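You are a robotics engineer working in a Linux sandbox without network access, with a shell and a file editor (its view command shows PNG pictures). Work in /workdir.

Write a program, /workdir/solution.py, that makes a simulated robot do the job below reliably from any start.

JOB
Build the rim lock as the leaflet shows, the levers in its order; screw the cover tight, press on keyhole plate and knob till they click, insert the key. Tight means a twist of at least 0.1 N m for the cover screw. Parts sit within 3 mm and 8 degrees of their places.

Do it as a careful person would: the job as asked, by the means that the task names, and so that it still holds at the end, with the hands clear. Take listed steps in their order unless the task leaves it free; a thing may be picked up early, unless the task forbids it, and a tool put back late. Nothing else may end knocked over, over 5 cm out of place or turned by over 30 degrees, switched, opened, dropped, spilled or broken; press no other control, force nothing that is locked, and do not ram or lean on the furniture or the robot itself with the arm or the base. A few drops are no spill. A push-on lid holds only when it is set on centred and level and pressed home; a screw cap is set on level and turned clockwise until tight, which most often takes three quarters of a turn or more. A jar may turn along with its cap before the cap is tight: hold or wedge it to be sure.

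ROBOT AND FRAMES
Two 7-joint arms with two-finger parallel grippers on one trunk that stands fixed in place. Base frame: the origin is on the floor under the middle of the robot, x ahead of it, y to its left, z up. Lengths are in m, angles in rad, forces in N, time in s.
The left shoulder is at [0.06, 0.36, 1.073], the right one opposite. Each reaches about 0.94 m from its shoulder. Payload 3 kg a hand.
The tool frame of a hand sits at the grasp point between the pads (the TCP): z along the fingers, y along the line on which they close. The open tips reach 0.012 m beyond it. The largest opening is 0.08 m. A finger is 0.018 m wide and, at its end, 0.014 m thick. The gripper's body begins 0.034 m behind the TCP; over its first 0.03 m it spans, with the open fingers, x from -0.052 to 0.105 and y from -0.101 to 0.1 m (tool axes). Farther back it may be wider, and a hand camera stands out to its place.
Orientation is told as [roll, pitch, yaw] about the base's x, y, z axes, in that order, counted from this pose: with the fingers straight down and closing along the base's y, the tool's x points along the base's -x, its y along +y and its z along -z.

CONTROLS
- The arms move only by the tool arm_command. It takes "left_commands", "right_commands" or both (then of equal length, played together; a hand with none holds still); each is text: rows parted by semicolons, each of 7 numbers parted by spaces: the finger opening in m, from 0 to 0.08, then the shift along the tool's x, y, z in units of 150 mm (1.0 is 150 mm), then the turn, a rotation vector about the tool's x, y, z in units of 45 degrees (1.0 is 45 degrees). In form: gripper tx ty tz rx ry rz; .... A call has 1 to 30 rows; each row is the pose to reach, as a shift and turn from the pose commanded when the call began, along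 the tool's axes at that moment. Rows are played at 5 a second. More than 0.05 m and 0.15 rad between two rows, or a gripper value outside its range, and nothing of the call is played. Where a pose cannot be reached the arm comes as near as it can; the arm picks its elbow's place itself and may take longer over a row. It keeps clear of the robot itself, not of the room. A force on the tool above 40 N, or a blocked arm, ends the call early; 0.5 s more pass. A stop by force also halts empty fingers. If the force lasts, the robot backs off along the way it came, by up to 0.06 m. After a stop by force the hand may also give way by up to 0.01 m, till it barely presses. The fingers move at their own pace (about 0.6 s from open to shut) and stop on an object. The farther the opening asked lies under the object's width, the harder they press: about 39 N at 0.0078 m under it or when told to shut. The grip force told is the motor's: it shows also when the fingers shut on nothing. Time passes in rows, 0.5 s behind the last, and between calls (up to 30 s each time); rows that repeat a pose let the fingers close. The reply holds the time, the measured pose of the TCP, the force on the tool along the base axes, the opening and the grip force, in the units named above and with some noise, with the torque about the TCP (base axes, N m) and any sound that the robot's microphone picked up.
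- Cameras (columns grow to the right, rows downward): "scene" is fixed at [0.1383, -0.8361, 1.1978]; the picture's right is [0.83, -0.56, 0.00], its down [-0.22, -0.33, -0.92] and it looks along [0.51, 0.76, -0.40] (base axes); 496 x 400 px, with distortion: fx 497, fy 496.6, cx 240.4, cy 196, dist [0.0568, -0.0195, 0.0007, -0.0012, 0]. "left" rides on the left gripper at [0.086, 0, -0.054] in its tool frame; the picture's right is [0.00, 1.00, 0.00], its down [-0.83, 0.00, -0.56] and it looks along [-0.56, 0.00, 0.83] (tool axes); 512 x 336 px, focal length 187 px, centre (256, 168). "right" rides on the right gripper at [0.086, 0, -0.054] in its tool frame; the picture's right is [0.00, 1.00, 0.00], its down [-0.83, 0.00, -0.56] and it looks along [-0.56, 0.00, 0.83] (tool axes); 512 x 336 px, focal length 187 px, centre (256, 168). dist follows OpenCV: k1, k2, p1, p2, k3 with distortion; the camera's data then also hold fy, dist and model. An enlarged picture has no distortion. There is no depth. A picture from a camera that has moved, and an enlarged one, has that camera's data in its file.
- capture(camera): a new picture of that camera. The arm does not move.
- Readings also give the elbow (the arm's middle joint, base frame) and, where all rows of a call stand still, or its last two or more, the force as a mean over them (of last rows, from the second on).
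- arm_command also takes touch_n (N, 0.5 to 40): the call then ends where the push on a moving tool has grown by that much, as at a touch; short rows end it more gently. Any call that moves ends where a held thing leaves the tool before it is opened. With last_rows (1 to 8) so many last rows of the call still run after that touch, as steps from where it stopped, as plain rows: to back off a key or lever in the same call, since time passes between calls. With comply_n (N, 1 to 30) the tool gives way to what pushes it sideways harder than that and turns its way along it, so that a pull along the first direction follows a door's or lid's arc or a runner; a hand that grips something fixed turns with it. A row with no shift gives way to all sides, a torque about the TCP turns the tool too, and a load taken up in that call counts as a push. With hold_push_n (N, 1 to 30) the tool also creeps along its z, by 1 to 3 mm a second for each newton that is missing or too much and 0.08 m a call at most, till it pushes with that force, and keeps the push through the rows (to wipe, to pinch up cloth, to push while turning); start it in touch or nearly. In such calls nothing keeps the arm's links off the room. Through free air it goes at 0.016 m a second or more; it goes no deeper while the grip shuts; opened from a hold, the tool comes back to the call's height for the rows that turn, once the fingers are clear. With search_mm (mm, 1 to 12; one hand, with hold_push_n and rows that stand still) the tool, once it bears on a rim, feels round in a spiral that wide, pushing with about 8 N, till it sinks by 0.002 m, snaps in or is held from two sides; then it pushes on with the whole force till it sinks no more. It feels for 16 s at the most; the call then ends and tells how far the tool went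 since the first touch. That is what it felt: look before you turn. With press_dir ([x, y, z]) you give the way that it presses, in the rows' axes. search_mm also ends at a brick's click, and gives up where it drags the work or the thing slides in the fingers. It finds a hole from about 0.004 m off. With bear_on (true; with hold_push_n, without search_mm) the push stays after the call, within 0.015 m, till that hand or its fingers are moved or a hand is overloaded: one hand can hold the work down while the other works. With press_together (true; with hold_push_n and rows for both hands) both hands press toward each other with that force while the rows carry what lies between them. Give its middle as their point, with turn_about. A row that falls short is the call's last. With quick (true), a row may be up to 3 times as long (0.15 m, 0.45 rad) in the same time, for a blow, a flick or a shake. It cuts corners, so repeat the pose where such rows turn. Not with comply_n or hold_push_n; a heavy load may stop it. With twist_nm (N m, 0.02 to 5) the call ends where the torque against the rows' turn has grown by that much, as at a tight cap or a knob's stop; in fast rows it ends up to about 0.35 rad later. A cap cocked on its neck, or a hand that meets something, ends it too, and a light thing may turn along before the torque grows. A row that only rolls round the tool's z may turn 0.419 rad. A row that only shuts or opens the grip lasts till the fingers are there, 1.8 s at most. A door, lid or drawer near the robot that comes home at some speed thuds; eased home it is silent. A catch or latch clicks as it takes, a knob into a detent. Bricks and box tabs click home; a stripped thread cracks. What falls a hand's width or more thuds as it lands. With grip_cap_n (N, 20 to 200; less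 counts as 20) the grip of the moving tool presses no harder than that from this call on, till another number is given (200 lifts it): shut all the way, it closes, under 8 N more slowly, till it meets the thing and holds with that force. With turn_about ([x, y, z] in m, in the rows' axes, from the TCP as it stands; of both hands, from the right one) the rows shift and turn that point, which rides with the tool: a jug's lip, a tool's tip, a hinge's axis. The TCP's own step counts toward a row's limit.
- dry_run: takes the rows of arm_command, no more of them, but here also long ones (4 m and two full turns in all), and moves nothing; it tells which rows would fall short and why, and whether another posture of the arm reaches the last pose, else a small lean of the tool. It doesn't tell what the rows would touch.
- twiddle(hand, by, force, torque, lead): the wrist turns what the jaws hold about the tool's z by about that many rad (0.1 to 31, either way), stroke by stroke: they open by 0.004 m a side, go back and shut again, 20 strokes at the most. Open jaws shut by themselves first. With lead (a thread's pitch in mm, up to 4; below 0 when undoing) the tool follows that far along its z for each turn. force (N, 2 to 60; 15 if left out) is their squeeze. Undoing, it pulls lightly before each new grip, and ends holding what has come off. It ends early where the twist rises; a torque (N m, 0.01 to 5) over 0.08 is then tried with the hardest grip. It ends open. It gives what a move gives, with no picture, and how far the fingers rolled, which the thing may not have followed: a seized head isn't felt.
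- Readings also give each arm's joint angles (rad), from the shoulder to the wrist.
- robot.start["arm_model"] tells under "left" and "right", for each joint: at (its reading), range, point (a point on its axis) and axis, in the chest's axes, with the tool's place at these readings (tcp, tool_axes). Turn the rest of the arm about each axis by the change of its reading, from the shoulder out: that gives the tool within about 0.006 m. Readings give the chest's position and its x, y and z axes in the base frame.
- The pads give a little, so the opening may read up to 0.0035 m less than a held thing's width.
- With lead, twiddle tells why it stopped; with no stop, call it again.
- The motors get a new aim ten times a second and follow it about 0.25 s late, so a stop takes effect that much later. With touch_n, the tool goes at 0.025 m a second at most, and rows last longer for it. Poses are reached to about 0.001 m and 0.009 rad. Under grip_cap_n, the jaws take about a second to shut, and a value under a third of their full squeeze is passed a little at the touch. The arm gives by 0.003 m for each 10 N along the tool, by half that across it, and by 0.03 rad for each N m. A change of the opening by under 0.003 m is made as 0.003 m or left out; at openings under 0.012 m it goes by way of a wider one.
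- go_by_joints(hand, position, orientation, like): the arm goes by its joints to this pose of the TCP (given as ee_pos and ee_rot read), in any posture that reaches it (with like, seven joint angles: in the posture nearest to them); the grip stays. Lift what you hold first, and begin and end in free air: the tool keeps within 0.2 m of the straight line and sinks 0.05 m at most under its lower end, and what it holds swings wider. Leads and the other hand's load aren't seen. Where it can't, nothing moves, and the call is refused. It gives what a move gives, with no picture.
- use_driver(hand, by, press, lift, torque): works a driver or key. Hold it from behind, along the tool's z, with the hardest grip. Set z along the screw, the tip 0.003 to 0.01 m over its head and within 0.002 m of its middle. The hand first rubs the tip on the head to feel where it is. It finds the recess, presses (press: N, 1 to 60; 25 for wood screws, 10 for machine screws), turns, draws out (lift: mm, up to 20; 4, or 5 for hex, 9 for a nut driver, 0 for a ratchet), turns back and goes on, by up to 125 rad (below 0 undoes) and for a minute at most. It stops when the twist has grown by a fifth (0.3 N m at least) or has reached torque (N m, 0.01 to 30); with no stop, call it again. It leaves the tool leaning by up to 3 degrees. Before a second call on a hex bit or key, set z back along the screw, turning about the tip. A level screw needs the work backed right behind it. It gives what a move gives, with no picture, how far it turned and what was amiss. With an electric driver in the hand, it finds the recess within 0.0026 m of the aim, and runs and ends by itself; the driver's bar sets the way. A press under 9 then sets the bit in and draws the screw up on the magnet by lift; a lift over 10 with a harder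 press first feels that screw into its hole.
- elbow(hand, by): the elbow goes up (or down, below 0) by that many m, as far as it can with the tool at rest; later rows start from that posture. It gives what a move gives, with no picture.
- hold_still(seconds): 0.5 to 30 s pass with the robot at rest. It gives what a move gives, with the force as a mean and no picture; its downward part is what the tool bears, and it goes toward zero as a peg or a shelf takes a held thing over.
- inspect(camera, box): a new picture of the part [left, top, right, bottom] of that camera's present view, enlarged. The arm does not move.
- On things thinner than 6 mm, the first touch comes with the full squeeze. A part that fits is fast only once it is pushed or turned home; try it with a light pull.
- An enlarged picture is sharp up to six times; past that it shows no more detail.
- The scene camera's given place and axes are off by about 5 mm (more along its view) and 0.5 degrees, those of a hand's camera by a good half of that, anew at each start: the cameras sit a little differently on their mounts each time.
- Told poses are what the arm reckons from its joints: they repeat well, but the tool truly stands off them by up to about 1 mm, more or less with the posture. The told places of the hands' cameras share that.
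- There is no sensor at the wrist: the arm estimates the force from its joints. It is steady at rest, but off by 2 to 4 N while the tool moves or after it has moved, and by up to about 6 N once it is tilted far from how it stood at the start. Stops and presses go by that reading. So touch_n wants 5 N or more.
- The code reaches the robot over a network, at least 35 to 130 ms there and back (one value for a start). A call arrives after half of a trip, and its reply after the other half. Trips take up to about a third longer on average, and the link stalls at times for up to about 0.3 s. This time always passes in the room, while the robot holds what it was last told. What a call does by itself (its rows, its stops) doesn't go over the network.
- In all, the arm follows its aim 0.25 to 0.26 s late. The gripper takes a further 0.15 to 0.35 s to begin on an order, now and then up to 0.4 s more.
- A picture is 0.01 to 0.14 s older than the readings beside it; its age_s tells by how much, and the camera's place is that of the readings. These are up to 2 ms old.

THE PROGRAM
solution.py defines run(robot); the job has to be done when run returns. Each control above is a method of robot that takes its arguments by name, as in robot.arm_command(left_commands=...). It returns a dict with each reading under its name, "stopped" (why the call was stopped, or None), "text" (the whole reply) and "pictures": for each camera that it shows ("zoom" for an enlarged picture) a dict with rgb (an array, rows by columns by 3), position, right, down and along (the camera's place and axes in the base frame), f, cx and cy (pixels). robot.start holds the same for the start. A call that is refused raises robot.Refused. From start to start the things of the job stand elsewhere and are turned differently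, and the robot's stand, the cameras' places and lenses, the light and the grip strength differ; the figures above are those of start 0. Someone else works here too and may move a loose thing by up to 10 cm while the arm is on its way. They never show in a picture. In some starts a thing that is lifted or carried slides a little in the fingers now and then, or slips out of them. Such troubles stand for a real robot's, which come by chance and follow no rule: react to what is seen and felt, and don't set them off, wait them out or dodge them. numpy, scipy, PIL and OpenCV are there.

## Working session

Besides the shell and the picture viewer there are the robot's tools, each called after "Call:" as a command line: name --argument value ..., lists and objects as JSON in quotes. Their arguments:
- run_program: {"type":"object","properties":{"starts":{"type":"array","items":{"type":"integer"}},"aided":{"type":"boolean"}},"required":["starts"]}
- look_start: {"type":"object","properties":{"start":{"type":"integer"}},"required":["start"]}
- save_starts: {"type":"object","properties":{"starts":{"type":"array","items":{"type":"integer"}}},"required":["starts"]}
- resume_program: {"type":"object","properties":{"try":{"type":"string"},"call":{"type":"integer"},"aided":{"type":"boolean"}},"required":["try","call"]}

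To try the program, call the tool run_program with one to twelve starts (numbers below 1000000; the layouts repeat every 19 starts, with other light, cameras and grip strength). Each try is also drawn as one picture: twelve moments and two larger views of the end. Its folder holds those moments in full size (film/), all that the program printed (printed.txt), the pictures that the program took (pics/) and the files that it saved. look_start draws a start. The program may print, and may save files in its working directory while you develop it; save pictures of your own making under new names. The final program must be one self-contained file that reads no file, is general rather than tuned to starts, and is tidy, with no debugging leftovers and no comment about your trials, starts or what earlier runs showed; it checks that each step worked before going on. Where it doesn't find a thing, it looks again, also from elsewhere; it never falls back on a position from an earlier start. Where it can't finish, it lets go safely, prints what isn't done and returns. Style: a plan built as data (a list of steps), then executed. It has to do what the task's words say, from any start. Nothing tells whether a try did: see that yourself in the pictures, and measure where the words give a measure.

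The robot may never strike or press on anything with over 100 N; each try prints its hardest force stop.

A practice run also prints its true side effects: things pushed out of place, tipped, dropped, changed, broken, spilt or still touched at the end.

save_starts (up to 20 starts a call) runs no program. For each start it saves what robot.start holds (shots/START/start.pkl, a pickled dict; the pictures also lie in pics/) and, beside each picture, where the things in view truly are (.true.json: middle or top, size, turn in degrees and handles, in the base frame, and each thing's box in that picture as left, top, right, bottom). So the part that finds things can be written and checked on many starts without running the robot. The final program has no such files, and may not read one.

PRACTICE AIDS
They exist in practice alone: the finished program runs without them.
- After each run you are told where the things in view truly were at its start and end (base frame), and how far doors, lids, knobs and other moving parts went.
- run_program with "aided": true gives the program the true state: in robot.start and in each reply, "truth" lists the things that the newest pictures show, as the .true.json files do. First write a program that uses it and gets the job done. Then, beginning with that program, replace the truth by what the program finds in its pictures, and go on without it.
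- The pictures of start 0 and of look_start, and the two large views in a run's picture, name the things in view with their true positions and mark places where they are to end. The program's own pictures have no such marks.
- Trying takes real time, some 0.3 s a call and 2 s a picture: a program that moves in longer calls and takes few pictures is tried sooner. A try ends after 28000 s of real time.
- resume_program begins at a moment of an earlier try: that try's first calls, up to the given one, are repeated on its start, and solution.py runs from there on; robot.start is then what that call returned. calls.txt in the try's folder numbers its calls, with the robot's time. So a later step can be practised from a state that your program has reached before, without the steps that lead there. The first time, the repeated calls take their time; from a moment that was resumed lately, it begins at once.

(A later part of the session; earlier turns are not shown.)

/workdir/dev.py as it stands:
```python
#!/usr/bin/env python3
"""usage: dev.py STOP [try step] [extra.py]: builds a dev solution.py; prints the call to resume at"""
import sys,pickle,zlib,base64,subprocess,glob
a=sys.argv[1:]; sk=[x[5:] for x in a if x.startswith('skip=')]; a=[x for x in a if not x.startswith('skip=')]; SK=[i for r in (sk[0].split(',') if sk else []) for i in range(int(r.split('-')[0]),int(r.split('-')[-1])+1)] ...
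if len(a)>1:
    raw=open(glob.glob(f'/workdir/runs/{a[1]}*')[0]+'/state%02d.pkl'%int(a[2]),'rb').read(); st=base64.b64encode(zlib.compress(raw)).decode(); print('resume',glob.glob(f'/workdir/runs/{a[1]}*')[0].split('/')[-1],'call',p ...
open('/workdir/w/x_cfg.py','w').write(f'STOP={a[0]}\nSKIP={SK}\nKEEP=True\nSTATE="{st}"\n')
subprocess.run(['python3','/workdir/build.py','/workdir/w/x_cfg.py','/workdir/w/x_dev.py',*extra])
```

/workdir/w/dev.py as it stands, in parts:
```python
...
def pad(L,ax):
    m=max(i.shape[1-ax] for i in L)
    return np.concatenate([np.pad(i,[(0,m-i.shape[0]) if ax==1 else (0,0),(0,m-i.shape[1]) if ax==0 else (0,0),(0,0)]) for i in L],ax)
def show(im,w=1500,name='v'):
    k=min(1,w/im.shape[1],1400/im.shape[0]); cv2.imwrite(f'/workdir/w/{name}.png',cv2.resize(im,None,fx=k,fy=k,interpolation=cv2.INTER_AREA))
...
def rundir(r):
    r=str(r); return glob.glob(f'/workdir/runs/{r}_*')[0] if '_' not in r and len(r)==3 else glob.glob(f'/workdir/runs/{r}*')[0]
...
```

```bash
cd /workdir; tail -n 130 runs/045_start106/calls.txt | cut -c1-110 | grep -v arm_command; cat w/dev.py; cat w/t_spot2.py
```

```text
520 851.3 s inspect
521 851.4 s inspect
523 859.8 s inspect
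525 863.4 s inspect
529 875.8 s inspect
533 885.5 s capture
534 885.6 s inspect
535 885.7 s inspect
536 885.8 s inspect
537 885.9 s inspect
538 886.0 s inspect
539 886.0 s inspect
541 889.5 s capture
542 889.6 s inspect
543 889.7 s inspect
544 889.7 s inspect
545 889.8 s inspect
547 900.6 s inspect
549 904.4 s inspect
553 917.1 s inspect
557 923.8 s capture
558 923.9 s inspect
559 924.0 s inspect
560 924.0 s inspect
561 924.1 s inspect
562 924.2 s inspect
563 924.3 s inspect
565 927.8 s capture
566 927.8 s inspect
567 927.9 s inspect
568 928.0 s inspect
569 928.1 s inspect
571 939.1 s inspect
573 943.0 s inspect
577 952.1 s inspect
580 957.8 s capture
581 957.8 s inspect
582 957.9 s inspect
583 958.0 s inspect
584 958.1 s inspect
586 961.6 s capture
587 961.6 s inspect
588 961.7 s inspect
589 961.8 s inspect
590 961.9 s inspect
591 962.0 s inspect
592 962.1 s inspect
594 974.1 s inspect
596 978.0 s inspect
601 991.9 s inspect
614 1018.6 s hold_still
626 1048.6 s capture
627 1048.7 s inspect
628 1048.8 s inspect
629 1048.9 s inspect
630 1049.0 s inspect
632 1052.4 s capture
633 1052.5 s inspect
634 1052.6 s inspect
635 1052.7 s inspect
636 1052.7 s inspect
637 1052.8 s inspect
638 1052.9 s inspect
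640 1067.8 s inspect
642 1071.6 s inspect
647 1085.2 s inspect
import sys,pickle,json,glob,time; sys.path.insert(0,'/workdir/src')
from h_plan import *
np.set_printoptions(suppress=True,linewidth=170,precision=2)
def pad(L,ax):
    m=max(i.shape[1-ax] for i in L)
    return np.concatenate([np.pad(i,[(0,m-i.shape[0]) if ax==1 else (0,0),(0,m-i.shape[1]) if ax==0 else (0,0),(0,0)]) for i in L],ax)
def show(im,w=1500,name='v'):
    k=min(1,w/im.shape[1],1400/im.shape[0]); cv2.imwrite(f'/workdir/w/{name}.png',cv2.resize(im,None,fx=k,fy=k,interpolation=cv2.INTER_AREA))
def bgr(p): return np.ascontiguousarray((255*(p.rgb[:,:,::-1]/255.)**0.75).astype(np.uint8))
def load(d):
    T=d['told']; p=Picture(dict(rgb=d['rgb'],f=d['f'],cx=d['c'][0]+.5,cy=d['c'][1]+.5,position=T[:3,3]/1000,right=T[:3,0],down=T[:3,1],along=T[:3,2]),d['D'])
    p.tool=p.told@inverse(MOUNT); p.blockers=fingers_at(p.tool,d['width']); return p
def draw(p,sh,O,im=None,col=(0,0,255)):
    if im is None: im=bgr(p)
    for q in p.project(apply(O,p.edges_of(sh,O)[0])): cv2.circle(im,tuple((q*8).round().astype(int)),6,col,-1,cv2.LINE_AA,3)
    return im
def truth(s):
    d={}
    for f in glob.glob(f'/workdir/shots/{s%19}/pics/*.true.json'):
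        for t in json.load(open(f))['things']: d[t['name']]=t
    return d
def loadfit(r,n):
    d=pickle.load(open(rundir(r)+'/fit%03d.pkl'%n,'rb')); P=[]
    for q in d['pics']:
        T=q['camera']; p=Picture(dict(rgb=cv2.imdecode(q['rgb'],1),f=q['f'],cx=q['c'][0]+.5,cy=q['c'][1]+.5,position=T[:3,3]/1000,right=T[:3,0],down=T[:3,1],along=T[:3,2]))
        p.blockers=[({'PALM':PALM,'FINGER':FINGER,'closed':CLOSED_CASE.shape}.get(n) or KINDS[n].shape,T) for n,T in q['blockers']]; P.append(p)
    return P,d
def rundir(r):
    r=str(r); return glob.glob(f'/workdir/runs/{r}_*')[0] if '_' not in r and len(r)==3 else glob.glob(f'/workdir/runs/{r}*')[0]
def shape_of(n): return CLOSED_CASE.shape if n=='closed' else next(k.shape for m,k in KINDS.items() if m.endswith(n))
from st import *
import re,f_lookout
from multiprocessing import Pool
def cases():
    for r in ['041_start65','040_start60','040_start61','040_start62','040_start63']:
        L=open(rundir(r)+'/log.txt').read().split('\n'); true={}; prev=''; step=0; name=None; n=0
        for l in L:
            m=re.match(r'    TRUE (\w+ lever) \[(.*?)\] (\S+) (\S+)',l)
            if m: true[m.group(1)]=(np.array(m.group(2).split(),float),float(m.group(3)),float(m.group(4)))
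            if l.startswith('STEP'): step=int(l.split()[1]); n=0
            m=re.match(r'PRINT.*the (\w+ lever) slipped',l)
            if m: name=m.group(1)
            m=re.match(r'  fit(\d+) fit_among lever',l)
            if m and 'fit_among' not in prev and name and n<3 and true[name][2]>10: n+=1; yield r,step,int(m.group(1)),name,true[name]
            prev=l
def one(c):
    r,step,n,name,(ctr,yaw,tilt)=c
    try: w=state(r,step); P,d=loadfit(r,n)
    except Exception as e: return f'{r} {step} {e}'
    t=time.time(); best=[]
    of=w.lookout.fit_among
    def fa(*a):
        f=of(*a); e=np.linalg.norm(apply(f.pose,LEVER.shape.middle)-ctr)
        if e<15: best.append((round(f.share,2),round(e),round(tilt_of(f.pose)),round(yaw_of(f.pose)),w.bench.ground_of(name).settled(LEVER.shape,f.pose) is not None))
        return f
    w.lookout.fit_among=fa
    pl=w.lookout.spot(P,name,(max(ctr[0]-110,540),ctr[0]+140,ctr[1]-140,ctr[1]+110),w.likely_places(name))
    s=f'{r} {step} fit{n} {name} tilt {tilt} yaw {yaw} t={time.time()-t:.0f} best {sorted(best)[-1:]} ->'
    for p in pl[:2]:
        s+=' [err %.1f tilt %.0f]'%(np.linalg.norm(apply(p,LEVER.shape.middle)-ctr),tilt_of(p))
    if pl:
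        pn=Planner(w.bench,name); g=next(pn.grasps(w.right,pl[0],w.target_of(name)),None); s+=' direct %s'%(g is not None)
        if g is None: s+=' relay %s'%[pn.hand_over(a,w.right,pl[0],w.target_of(name),pose()) is not None for a in (w.left,w.right)]
    return s
if __name__=='__main__':
    with Pool(2) as p:
        for s in p.imap(one,list(cases())): print(s,flush=True)
```

```bash
cd /workdir; ls runs/045_start106/pics/*zoom.png | tail -n 40 | xargs -n1 basename | tr '\n' ' '; echo; ls runs/045_start105/pics/*zoom.png | tail -n 60 | xargs -n1 basename | tr '\n' ' '; echo; ls runs/045_start104/pics/*zoom.png | tail -n 60 | xargs -n1 basename | tr '\n' ' '; echo; cat runs/045_start106/pics/704_zoom.json; cat src/d_arm.py
```

```text
607_zoom.png 612_zoom.png 613_zoom.png 614_zoom.png 615_zoom.png 616_zoom.png 617_zoom.png 620_zoom.png 621_zoom.png 622_zoom.png 623_zoom.png 625_zoom.png 627_zoom.png 632_zoom.png 636_zoom.png 637_zoom.png 638_zoom.png 639_zoom.png 642_zoom.png 643_zoom.png 644_zoom.png 645_zoom.png 646_zoom.png 647_zoom.png 649_zoom.png 651_zoom.png 656_zoom.png 683_zoom.png 684_zoom.png 685_zoom.png 686_zoom.png 689_zoom.png 690_zoom.png 691_zoom.png 692_zoom.png 693_zoom.png 694_zoom.png 697_zoom.png 699_zoom.png 704_zoom.png 
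825_zoom.png 826_zoom.png 837_zoom.png 838_zoom.png 839_zoom.png 840_zoom.png 844_zoom.png 845_zoom.png 861_zoom.png 868_zoom.png 878_zoom.png 879_zoom.png 880_zoom.png 881_zoom.png 889_zoom.png 890_zoom.png 891_zoom.png 892_zoom.png 896_zoom.png 903_zoom.png 904_zoom.png 905_zoom.png 906_zoom.png 919_zoom.png 920_zoom.png 921_zoom.png 922_zoom.png 929_zoom.png 942_zoom.png 951_zoom.png 952_zoom.png 953_zoom.png 954_zoom.png 955_zoom.png 956_zoom.png 959_zoom.png 960_zoom.png 961_zoom.png 962_zoom.png 964_zoom.png 966_zoom.png 969_zoom.png 970_zoom.png 971_zoom.png 972_zoom.png 975_zoom.png 976_zoom.png 977_zoom.png 978_zoom.png 979_zoom.png 980_zoom.png 983_zoom.png 985_zoom.png 989_zoom.png 993_zoom.png 994_zoom.png 995_zoom.png 996_zoom.png 997_zoom.png 998_zoom.png 
330_zoom.png 332_zoom.png 335_zoom.png 336_zoom.png 337_zoom.png 338_zoom.png 339_zoom.png 340_zoom.png 343_zoom.png 344_zoom.png 345_zoom.png 346_zoom.png 349_zoom.png 351_zoom.png 355_zoom.png 356_zoom.png 357_zoom.png 358_zoom.png 359_zoom.png 360_zoom.png 363_zoom.png 364_zoom.png 365_zoom.png 366_zoom.png 367_zoom.png 368_zoom.png 371_zoom.png 373_zoom.png 376_zoom.png 377_zoom.png 378_zoom.png 379_zoom.png 380_zoom.png 381_zoom.png 384_zoom.png 385_zoom.png 386_zoom.png 387_zoom.png 391_zoom.png 392_zoom.png 393_zoom.png 394_zoom.png 395_zoom.png 396_zoom.png 399_zoom.png 400_zoom.png 401_zoom.png 402_zoom.png 403_zoom.png 404_zoom.png 407_zoom.png 408_zoom.png 409_zoom.png 410_zoom.png 411_zoom.png 412_zoom.png 416_zoom.png 417_zoom.png 418_zoom.png 419_zoom.png 
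{"position": [0.6041, 0.0388, 0.8356], "right": [-0.2798, 0.9601, -0.0035], "down": [0.794, 0.2334, 0.5613], "along": [0.5397, 0.1543, -0.8275], "f": 575.6, "cx": 229.8, "cy": 126.4, "age_s": 0.028}from b_models import *
from c_vision import *

# ----------------------------------------------------------------------------
# One arm with its gripper and camera
# ----------------------------------------------------------------------------


class Arm:
    """`aim` is the commanded pose and `pose` the one read back; both are the TCP's."""

    LONGEST, WIDEST = 714.0, 80.0
    WRIST, STROKE = (-105.0, 200.0), 240.0
    VIEW = np.array([512, 336])
    FOCAL = 186.7

    def __init__(self, robot, side):
        self.robot, self.side = robot, side
        self.sign = 1 if side == "left" else -1
        self.shoulder = np.array([60.0, 360.0 * self.sign, 1073.0])
        self.parking = flat(580, 430 * self.sign, 930) @ DOWN
        self.correction, self.offset, self.clicks = np.eye(4), np.zeros(3), 0
        self.read(robot.start)
        self.aim, self.opening = self.pose, min(self.width, self.WIDEST)

    def read(self, reply):
        angles = Rotation.from_euler("xyz", reply[f"{self.side}_ee_rot"])
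        position = 1000 * np.array(reply[f"{self.side}_ee_pos"]) + self.offset
        self.pose = pose(position, angles.as_matrix()) @ DOWN
        self.width = 1000 * reply[f"{self.side}_gripper_width"]
        force = reply[f"{self.side}_wrist_force"]
        self.push, self.load = force[2], np.linalg.norm(force)
        self.text = reply.get("text", "")
        self.clicks += any(line.startswith("heard") and ("snap" in line or "click" in line)
                           for line in self.text.splitlines())
        return reply

    def order(self, control, **arguments):
        """Calls one of the robot's controls; tells why it was stopped, if it was."""
        try:
            return self.read(control(**arguments))["stopped"]
        except self.robot.Refused as refusal:
            self.read(self.robot.hold_still(seconds=0.5))
            self.text = str(refusal)
            return self.text

    # -- reach

    def stretch(self, tool):
        """How far the wrist would be from the shoulder, for one pose or for many."""
        out = tool[..., :3, 3] - self.shoulder
        along = (out * tool[..., :3, 2]).sum(-1)
        return np.hypot(np.sqrt(np.abs((out * out).sum(-1) - along ** 2)) - 88, along - 207)

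    def forearm(self, tool):
        """The way that the forearm would point, with the elbow up."""
        stretch = np.clip(self.stretch(tool), 300, self.LONGEST)
        dip = np.arccos((393 ** 2 + stretch ** 2 - 326 ** 2) / (2 * 393 * stretch))
        return unit(unit(tool[:3, 3] - 207 * tool[:3, 2] - self.shoulder) - (0, 0, np.tan(dip)))

    def roll(self, tool):
        """The hand's turn from the forearm's direction, counted within the wrist's range."""
        x, y, _ = self.forearm(tool) @ tool[:3, :3]
        middle = np.mean(self.WRIST)
        return wrap(self.sign * np.degrees(np.arctan2(y, -x)) - middle) + middle

    def strain(self, tool):
        """How far the wrist would be turned from its handiest angle; a nearly straight arm counts too."""
        return abs(self.roll(tool) - 30) + 15 * max(self.stretch(tool) - self.LONGEST + 8, 0)

    def reaches(self, tool):
        """Whether the arm gets there, without flipping its wrist for a lean."""
        return (self.stretch(tool) < self.LONGEST and self.WRIST[0] < self.roll(tool) < self.WRIST[1]
                and abs(self.roll(tool) - self.roll(upright(tool))) < 60)

    # -- moving

    def way(self, start, end, step, angle=7.0):
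        """Poses along a straight line; the hand turns the way that its wrist allows."""
        swing = wrap(yaw_of(upright(end)) - yaw_of(upright(start)))
        swing += 360 * round((-self.sign * (self.roll(end) - self.roll(start)) - swing) / 360)
        lean = to_vector(inverse(turn("z", swing) @ start) @ end)[3:]
        travel = end[:3, 3] - start[:3, 3]
        turning = abs(swing) + np.degrees(np.linalg.norm(lean))
        count = int(max(np.linalg.norm(travel) / step, turning / angle)) + 1
        poses = [pose(start[:3, 3] + share * travel,
                      (turn("z", share * swing) @ start @ from_vector(np.r_[0, 0, 0, share * lean]))[:3, :3])
                 for share in np.arange(1, count + 1) / count]
        return [self.within_reach(between) for between in poses[:-1]] + [end]

    def within_reach(self, tool):
        inward = unit((self.shoulder - tool[:3, 3]) * (1, 1, 0))
        return pose(inward * max(self.stretch(tool) - self.LONGEST - 2, 0)) @ tool

    def play(self, poses, **options):
        """Plays the poses as rows; tells whether all of them were reached."""
        if np.linalg.norm((self.aim - self.pose)[:3, 3]) > 5 + 0.4 * self.load:
            self.aim = self.pose
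        size = 30 if "twist_nm" in options else 20
        for first in range(0, len(poses), size):
            batch = poses[first:first + size]
            rows = (to_vector(inverse(self.aim) @ target) / np.repeat([150, np.pi / 4], 3) for target in batch)
            text = ";".join(" ".join(f"{value:.5f}" for value in (self.opening / 1000, *row)) for row in rows)
            stopped = self.order(self.robot.arm_command, **{f"{self.side}_commands": text}, **options)
            self.aim = batch[-1]
            if stopped or "out of reach" in self.text:
                self.aim = self.pose
                return False
        return True

    def move(self, *targets, step=40.0, **options):
        poses, start = [], self.aim
        for target in targets:
            poses += self.way(start, target, step)
            start = target
        return self.play(poses + [start], **options)

    def take_bearings(self):
        """In free air, takes the position read back as the commanded one if the two have drifted apart."""
        if np.linalg.norm((self.aim - self.pose)[:3, 3]) > 1.2:
            self.aim = pose(self.pose[:3, 3], self.aim[:3, :3])

    def settle(self, target, within, tries=6):
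        """Comes to the target from aside till it is met, since the joints ignore very small steps."""
        command = target
        for _ in range(tries):
            self.play([shift(2, 2, 4) @ command @ from_vector(np.r_[0, 0, 0, 0.008, 0.008, 0.015]), command, command])
            miss = (target - self.pose)[:3, 3]
            if np.hypot(*miss[:2]) < within:
                break
            command = pose(0.5 * miss) @ command

    def lower(self, depth, force=7.0):
        """Goes straight down by this depth, or till the push has grown by the force."""
        depths = np.linspace(0, depth, int(depth / 1.8) + 2)[1:]
        self.play([lifted(self.aim, -down) for down in (*depths, depth)], touch_n=force)

    def wiggle(self):
        """Circles with a light push till what is held sinks off a rim, then goes down till it bears again."""
        start, height = self.aim, self.pose[2, 3]
        for nudge in arc(0, 0, 1.2, count=4):
            self.play(2 * [shift(*nudge, -1.8) @ start])
            if self.pose[2, 3] < height - 1:
                break
        else:
            self.play([lifted(start, -1.8), start, start])
        self.lower(4, 5)

    def press(self, over, force):
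        """Pushes down till a click or this force, then lets up; keeps the TCP over the given pose."""
        start, clicks, idle = self.aim, self.clicks, self.push
        for _ in range(16):
            command = shift(*(over - self.pose)[:2, 3], -1.3) @ self.aim
            if not self.play([command, command]) or self.clicks > clicks or self.push - idle > force:
                break
        eased = pose((*over[:2, 3], self.pose[2, 3]), start[:3, :3])
        self.play([eased, eased])

    def spin(self, degrees):
        """Rolls the hand about its fingers, clockwise as seen from the wrist."""
        shares = np.linspace(0, 1, int(abs(degrees) / 22) + 2)[1:]
        return self.play([self.aim @ turn("z", share * degrees) for share in shares])

    def roll_to(self, roll):
        return self.spin(self.sign * (roll - self.roll(self.aim)))

    def screw(self, width, turns):
        """Turns a head of this width that stands between the open fingers, stroke by stroke."""
        opening, start = self.opening, self.roll(self.aim)
        for _ in range(int(np.ceil(360 * turns / self.STROKE))):
            turned = (self.roll_to(np.mean(self.WRIST) + self.STROKE / 2) and self.grip(width)
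                      and self.spin(self.STROKE))
            self.set_opening(opening)
            if not turned:
                break
        self.roll_to(start)

    def is_held_up(self, head, degrees, step, twist):
        """Pushes on a screw's head and turns clockwise round it; tells whether this twist (N m) has ended that."""
        self.play([swung(self.aim, apply(inverse(self.aim), head), (-angle, 0, 0))
                   for angle in range(step, degrees + 1, step)], hold_push_n=10, twist_nm=twist)
        return "torque grew" in self.text

    def drive(self, turns, twist):
        """Works the held screwdriver by feel; tells whether the screw has stopped it by this twist (N m)."""
        stopped = self.order(self.robot.use_driver, hand=self.side, by=float(2 * np.pi * turns), press=10, lift=4,
                             torque=twist)
        self.aim = self.pose
        return "twist has grown" in (stopped or "")

    def unwind(self):
        """Rises, then parks by the joints, in a posture like the one at the start."""
        self.move(self.within_reach(lifted(self.aim, max(self.parking[2, 3] - self.aim[2, 3], 0))))
        self.order(self.robot.go_by_joints, hand=self.side, position=(self.parking[:3, 3] / 1000).tolist(),
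                   orientation=[0, 0, 0], like=list(map(float, self.robot.start[f"{self.side}_joint angles"])))
        self.aim = self.pose

    def grip(self, width):
        """Shuts the fingers; tells whether they hold something of this width."""
        self.set_opening(0)
        return abs(self.width - width) < 3.5

    def set_opening(self, width):
        width = float(np.clip(width, 0, self.WIDEST))
        if width != self.opening:
            self.opening = width
            any(self.play([self.aim]) for _ in range(3))

    # -- looking

    def camera(self):
        return self.pose @ MOUNT @ self.correction

    def window(self, points):
        """The part of the camera's view (left, top, right, bottom) that holds these points."""
        local = apply(inverse(self.camera()), points)
        pixels = self.VIEW / 2 + self.FOCAL * local[:, :2] / np.maximum(local[:, 2:], 10)
        return np.r_[np.clip(pixels.min(0), 0, self.VIEW), np.clip(pixels.max(0), 0, self.VIEW)]

    def enlarged(self, window):
        share = np.clip(((window[2:] - window[:2]) / self.VIEW).max(), 1 / 6, 1)
        size = np.ceil(share * self.VIEW)
        corner = np.clip(np.round((window[:2] + window[2:] - size) / 2), 0, self.VIEW - size)
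        reply = self.robot.inspect(camera=self.side, box=[int(v) for v in (*corner, *(corner + size))])
        return reply["pictures"]["zoom"]

    def picture(self, data):
        """The picture; the arm's poses are shifted to agree with its camera's told place."""
        picture = Picture(data, self.correction)
        picture.tool = picture.told @ inverse(MOUNT)
        change = picture.tool[:3, 3] - self.pose[:3, 3]
        self.offset, self.aim, self.pose = self.offset + change, pose(change) @ self.aim, picture.tool
        picture.blockers = fingers_at(picture.tool, self.width)
        return picture

    def look(self, points, margin=4.0):
        """One enlarged picture that holds these points."""
        around = np.vstack([points + margin * np.array(way) for way in np.vstack([np.eye(3), -np.eye(3)])])
        return self.picture(self.enlarged(self.window(around)))

    def panorama(self, points, zoom):
        """One picture of these points, put together from enlarged ones."""
        window = self.window(points)
        corner, size = np.floor(window[:2]), np.ceil(window[2:] - window[:2])
        data = self.robot.capture(camera=self.side)["pictures"][self.side]
        whole = dict(data, f=zoom * data["f"], cx=zoom * (data["cx"] - corner[0]),
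                     cy=zoom * (data["cy"] - corner[1]))
        extent = tuple(int(v) for v in zoom * size)
        blurred = resampled(data, whole, extent)[0]
        rgb, tile = blurred.copy(), self.VIEW / zoom
        counts = np.ceil((size - 4) / (tile - 4)).astype(int)
        for x in np.linspace(0, max(size[0] - tile[0], 0), counts[0]):
            for y in np.linspace(0, max(size[1] - tile[1], 0), counts[1]):
                start = corner + (x, y)
                piece, covered = resampled(self.enlarged(np.r_[start, start + tile]), whole, extent)
                gain = np.median((blurred[covered] + 1) / (piece[covered] + 1), axis=0)
                rgb[covered] = gain * piece[covered]
        return self.picture(dict(whole, rgb=np.clip(rgb, 0, 255).astype(np.uint8)))

    def calibrate(self):
        """Finds how the camera sits on its mount from its view of the open fingers."""
        self.correction, pictures = np.eye(4), []
        for _, place in fingers_at(self.pose, self.width):
            picture = self.look(apply(place, FINGER.corners[FINGER.corners[:, 2] > -10]), margin=7)
            finger = inverse(self.pose) @ place
            picture.camera, picture.blockers = MOUNT, []
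            pictures.append((picture, finger))
        pair = Shape.joined([(FINGER, finger) for _, finger in pictures])
        pictures = [picture for picture, _ in pictures]
        guesses = best_guesses(pictures, pair, [np.eye(4)], grid((9, 1), (9, 1), (9, 1)), 0.7)
        fit = best_fit(pictures, pair, guesses, [5, 5, 5, 0.4, 0.4, 0.4])
        self.correction = inverse(MOUNT) @ inverse(fit.pose) @ MOUNT
        return fit.share > 0.7
```

```bash
cd /workdir; cat > w/mont.py <<'E'
from dev import *
r=sys.argv[1]; ns=[int(a) for a in sys.argv[2].split(',')]; cols=int(sys.argv[3]) if len(sys.argv)>3 else 3
ims=[]
for n in ns:
    f=glob.glob(f'{rundir(r)}/pics/{n:03d}_*.png')[0]; im=cv2.imread(f); cv2.putText(im,f.split('/')[-1],(5,20),0,0.6,(0,0,255),2); ims.append(im)
show(pad([pad(ims[i:i+cols],1) for i in range(0,len(ims),cols)],0),1600,sys.argv[4] if len(sys.argv)>4 else 'v')
E
cd w; python3 mont.py 045_start106 607,625,627,632,649,651,656,697,699,704 3 v1; python3 mont.py 045_start105 896,929,942,964,966,983,985,989,993,994,995,996 3 v2; python3 mont.py 045_start104 330,332,349,351,371,373,384,385,386,387,416,417 3 v3
```

```text
(no output)
```

View /workdir/w/v1.png

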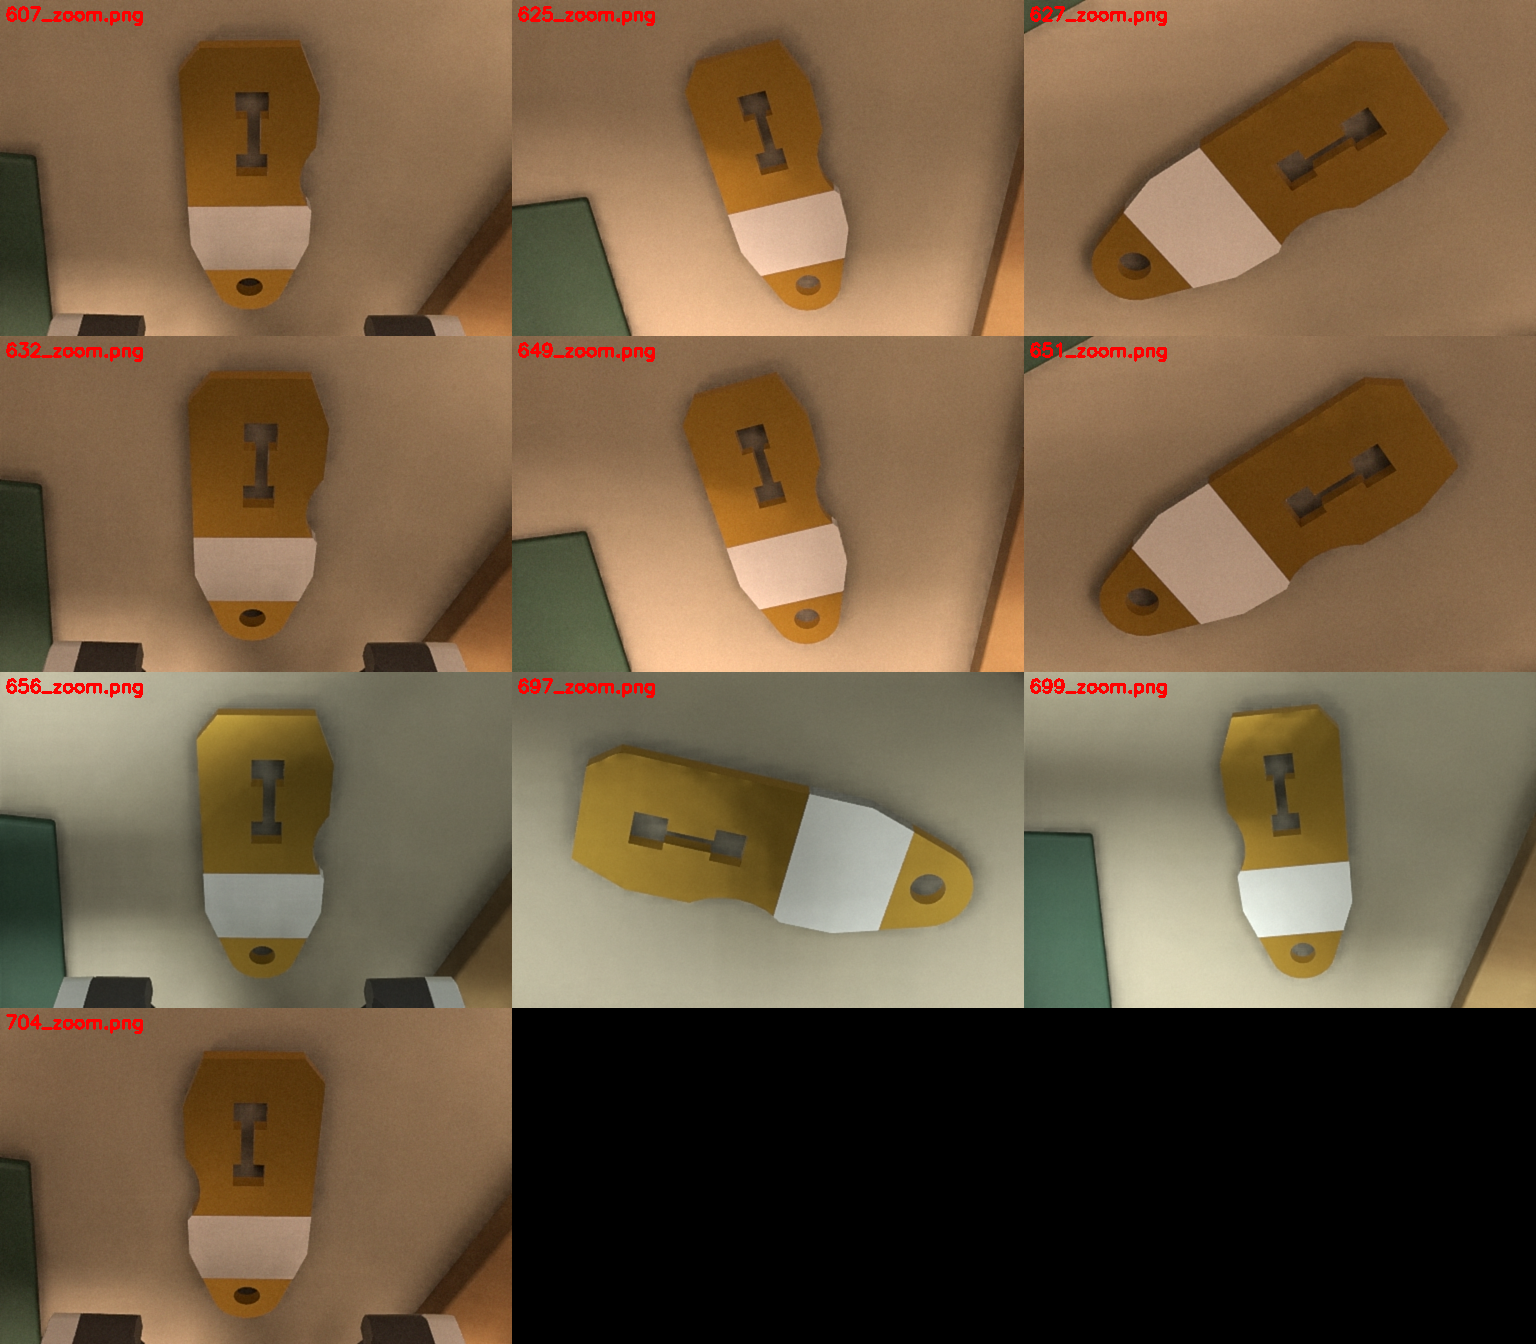

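View /workdir/w/v2.png

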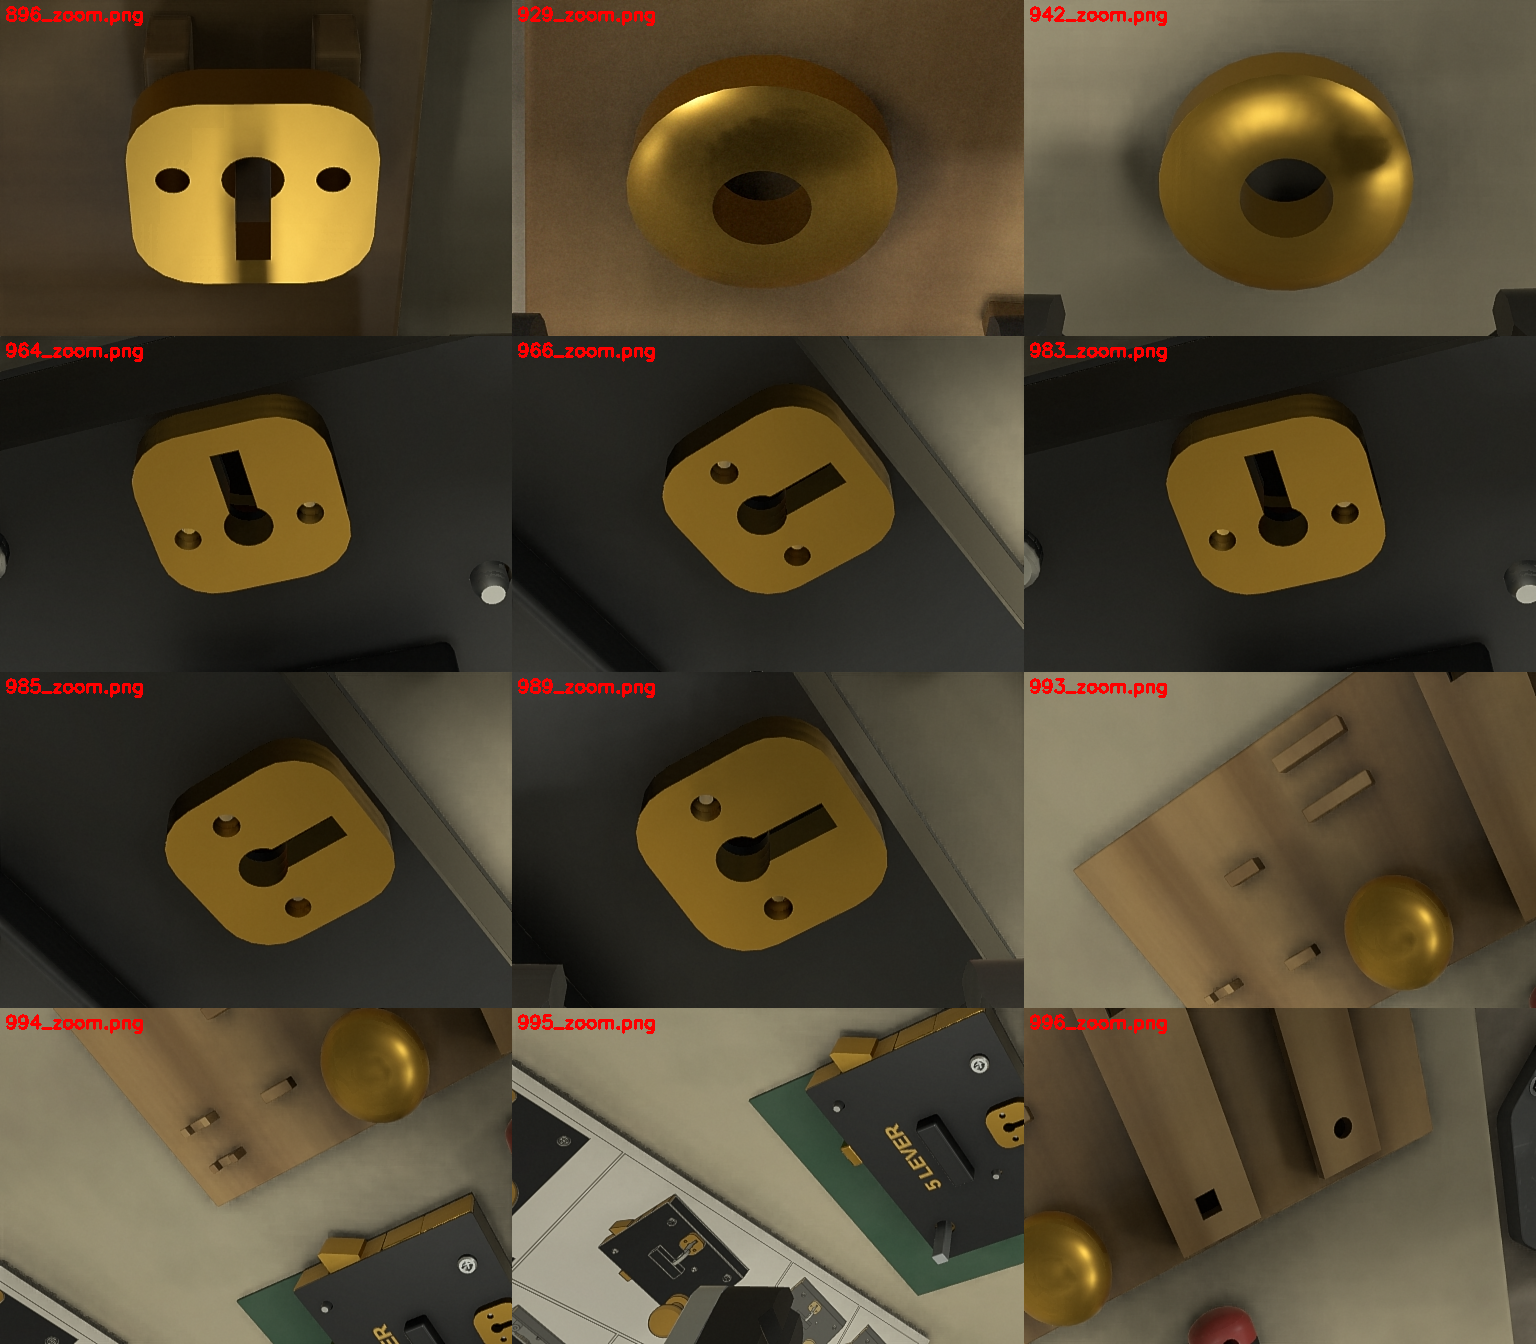

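View /workdir/w/v3.png

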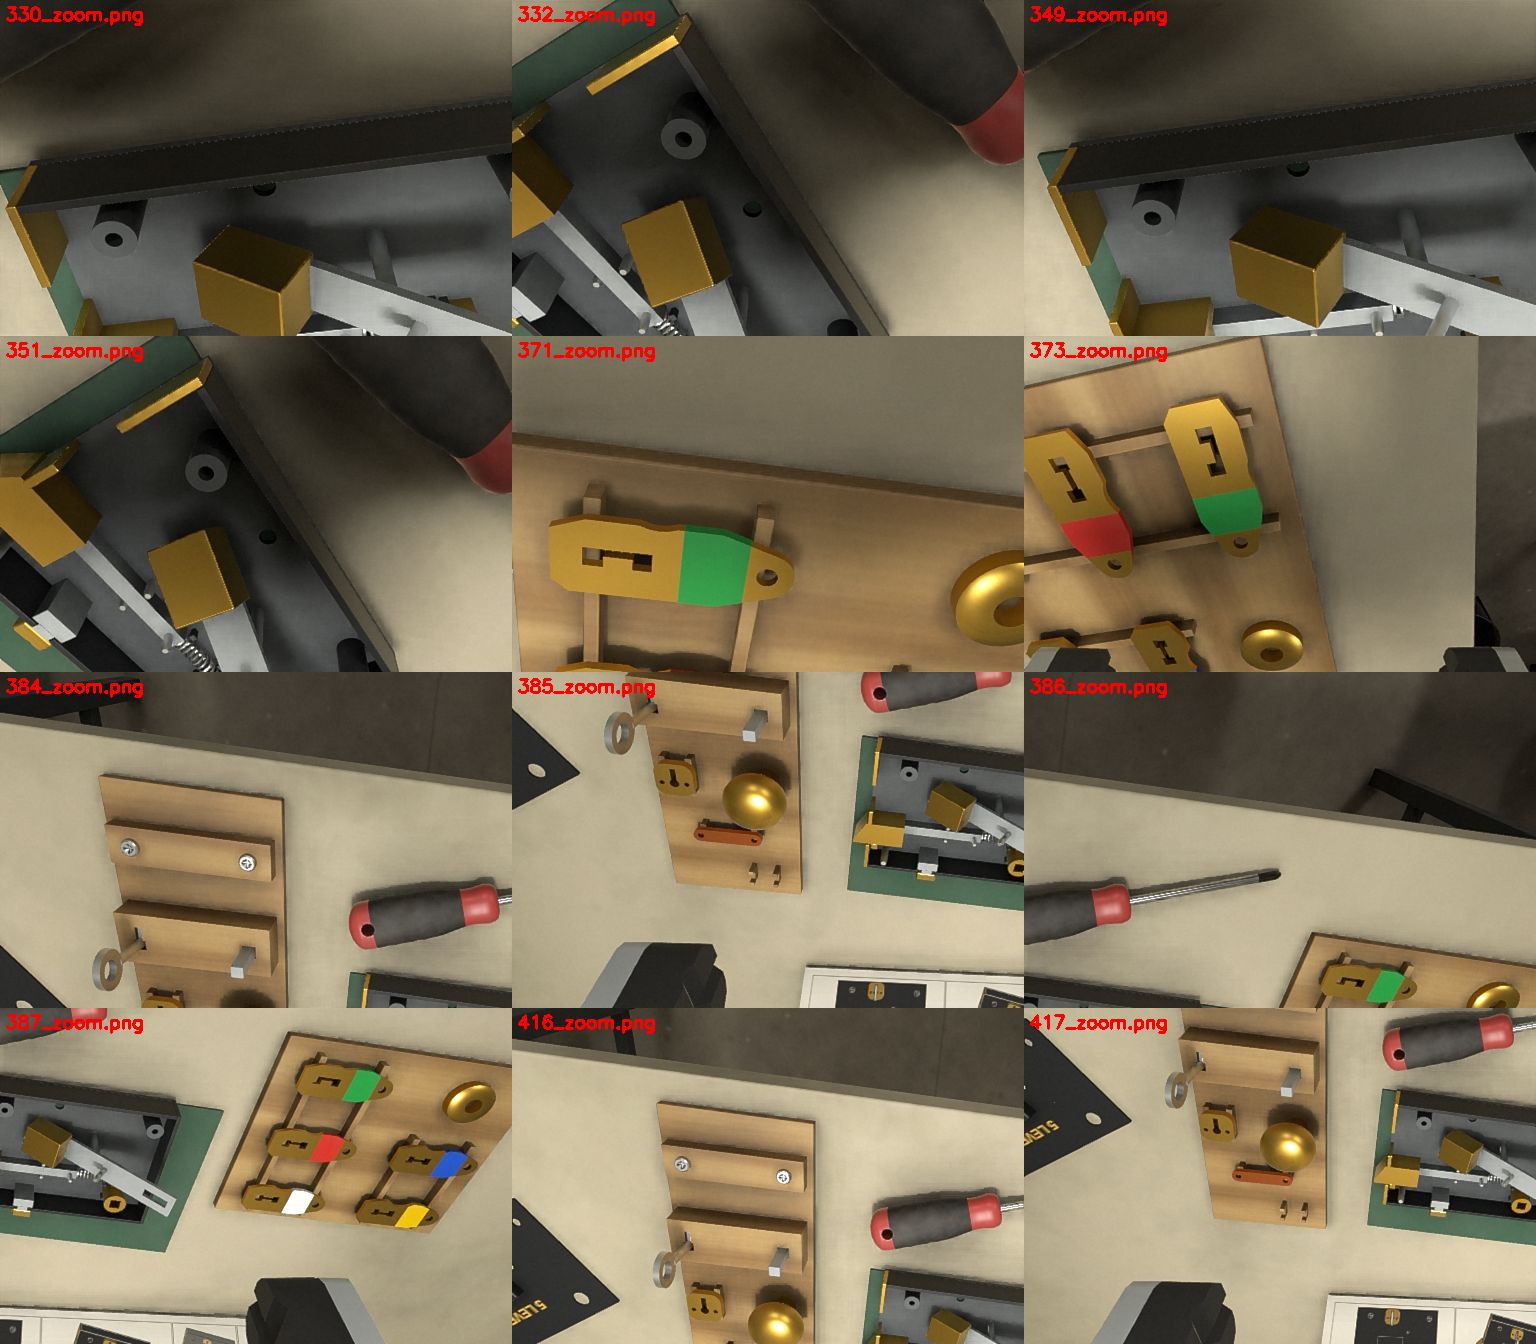

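```bash
cd /workdir/w; ls ../runs/045_start105/pics | tail -n 75 | tr '\n' ' '; python3 mont.py 045_start105 950,951,952,953,954,955,956,958,959,960,961,962 3 v2; ls ../runs/045_start105/film
```

```text
929_zoom.png 942_zoom.json 942_zoom.png 950_right.json 950_right.png 951_zoom.json 951_zoom.png 952_zoom.json 952_zoom.png 953_zoom.json 953_zoom.png 954_zoom.json 954_zoom.png 955_zoom.json 955_zoom.png 956_zoom.json 956_zoom.png 958_right.json 958_right.png 959_zoom.json 959_zoom.png 960_zoom.json 960_zoom.png 961_zoom.json 961_zoom.png 962_zoom.json 962_zoom.png 964_zoom.json 964_zoom.png 966_zoom.json 966_zoom.png 968_right.json 968_right.png 969_zoom.json 969_zoom.png 970_zoom.json 970_zoom.png 971_zoom.json 971_zoom.png 972_zoom.json 972_zoom.png 974_right.json 974_right.png 975_zoom.json 975_zoom.png 976_zoom.json 976_zoom.png 977_zoom.json 977_zoom.png 978_zoom.json 978_zoom.png 979_zoom.json 979_zoom.png 980_zoom.json 980_zoom.png 983_zoom.json 983_zoom.png 985_zoom.json 985_zoom.png 989_zoom.json 989_zoom.png 992_right.json 992_right.png 993_zoom.json 993_zoom.png 994_zoom.json 994_zoom.png 995_zoom.json 995_zoom.png 996_zoom.json 996_zoom.png 997_zoom.json 997_zoom.png 998_zoom.json 998_zoom.png 00_0s.png
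01_55s.png
02_97s.png
03_162s.png
04_258s.png
05_368s.png
06_575s.png
07_749s.png
08_924s.png
09_1138s.png
10_1333s.png
11_1585s.png
```

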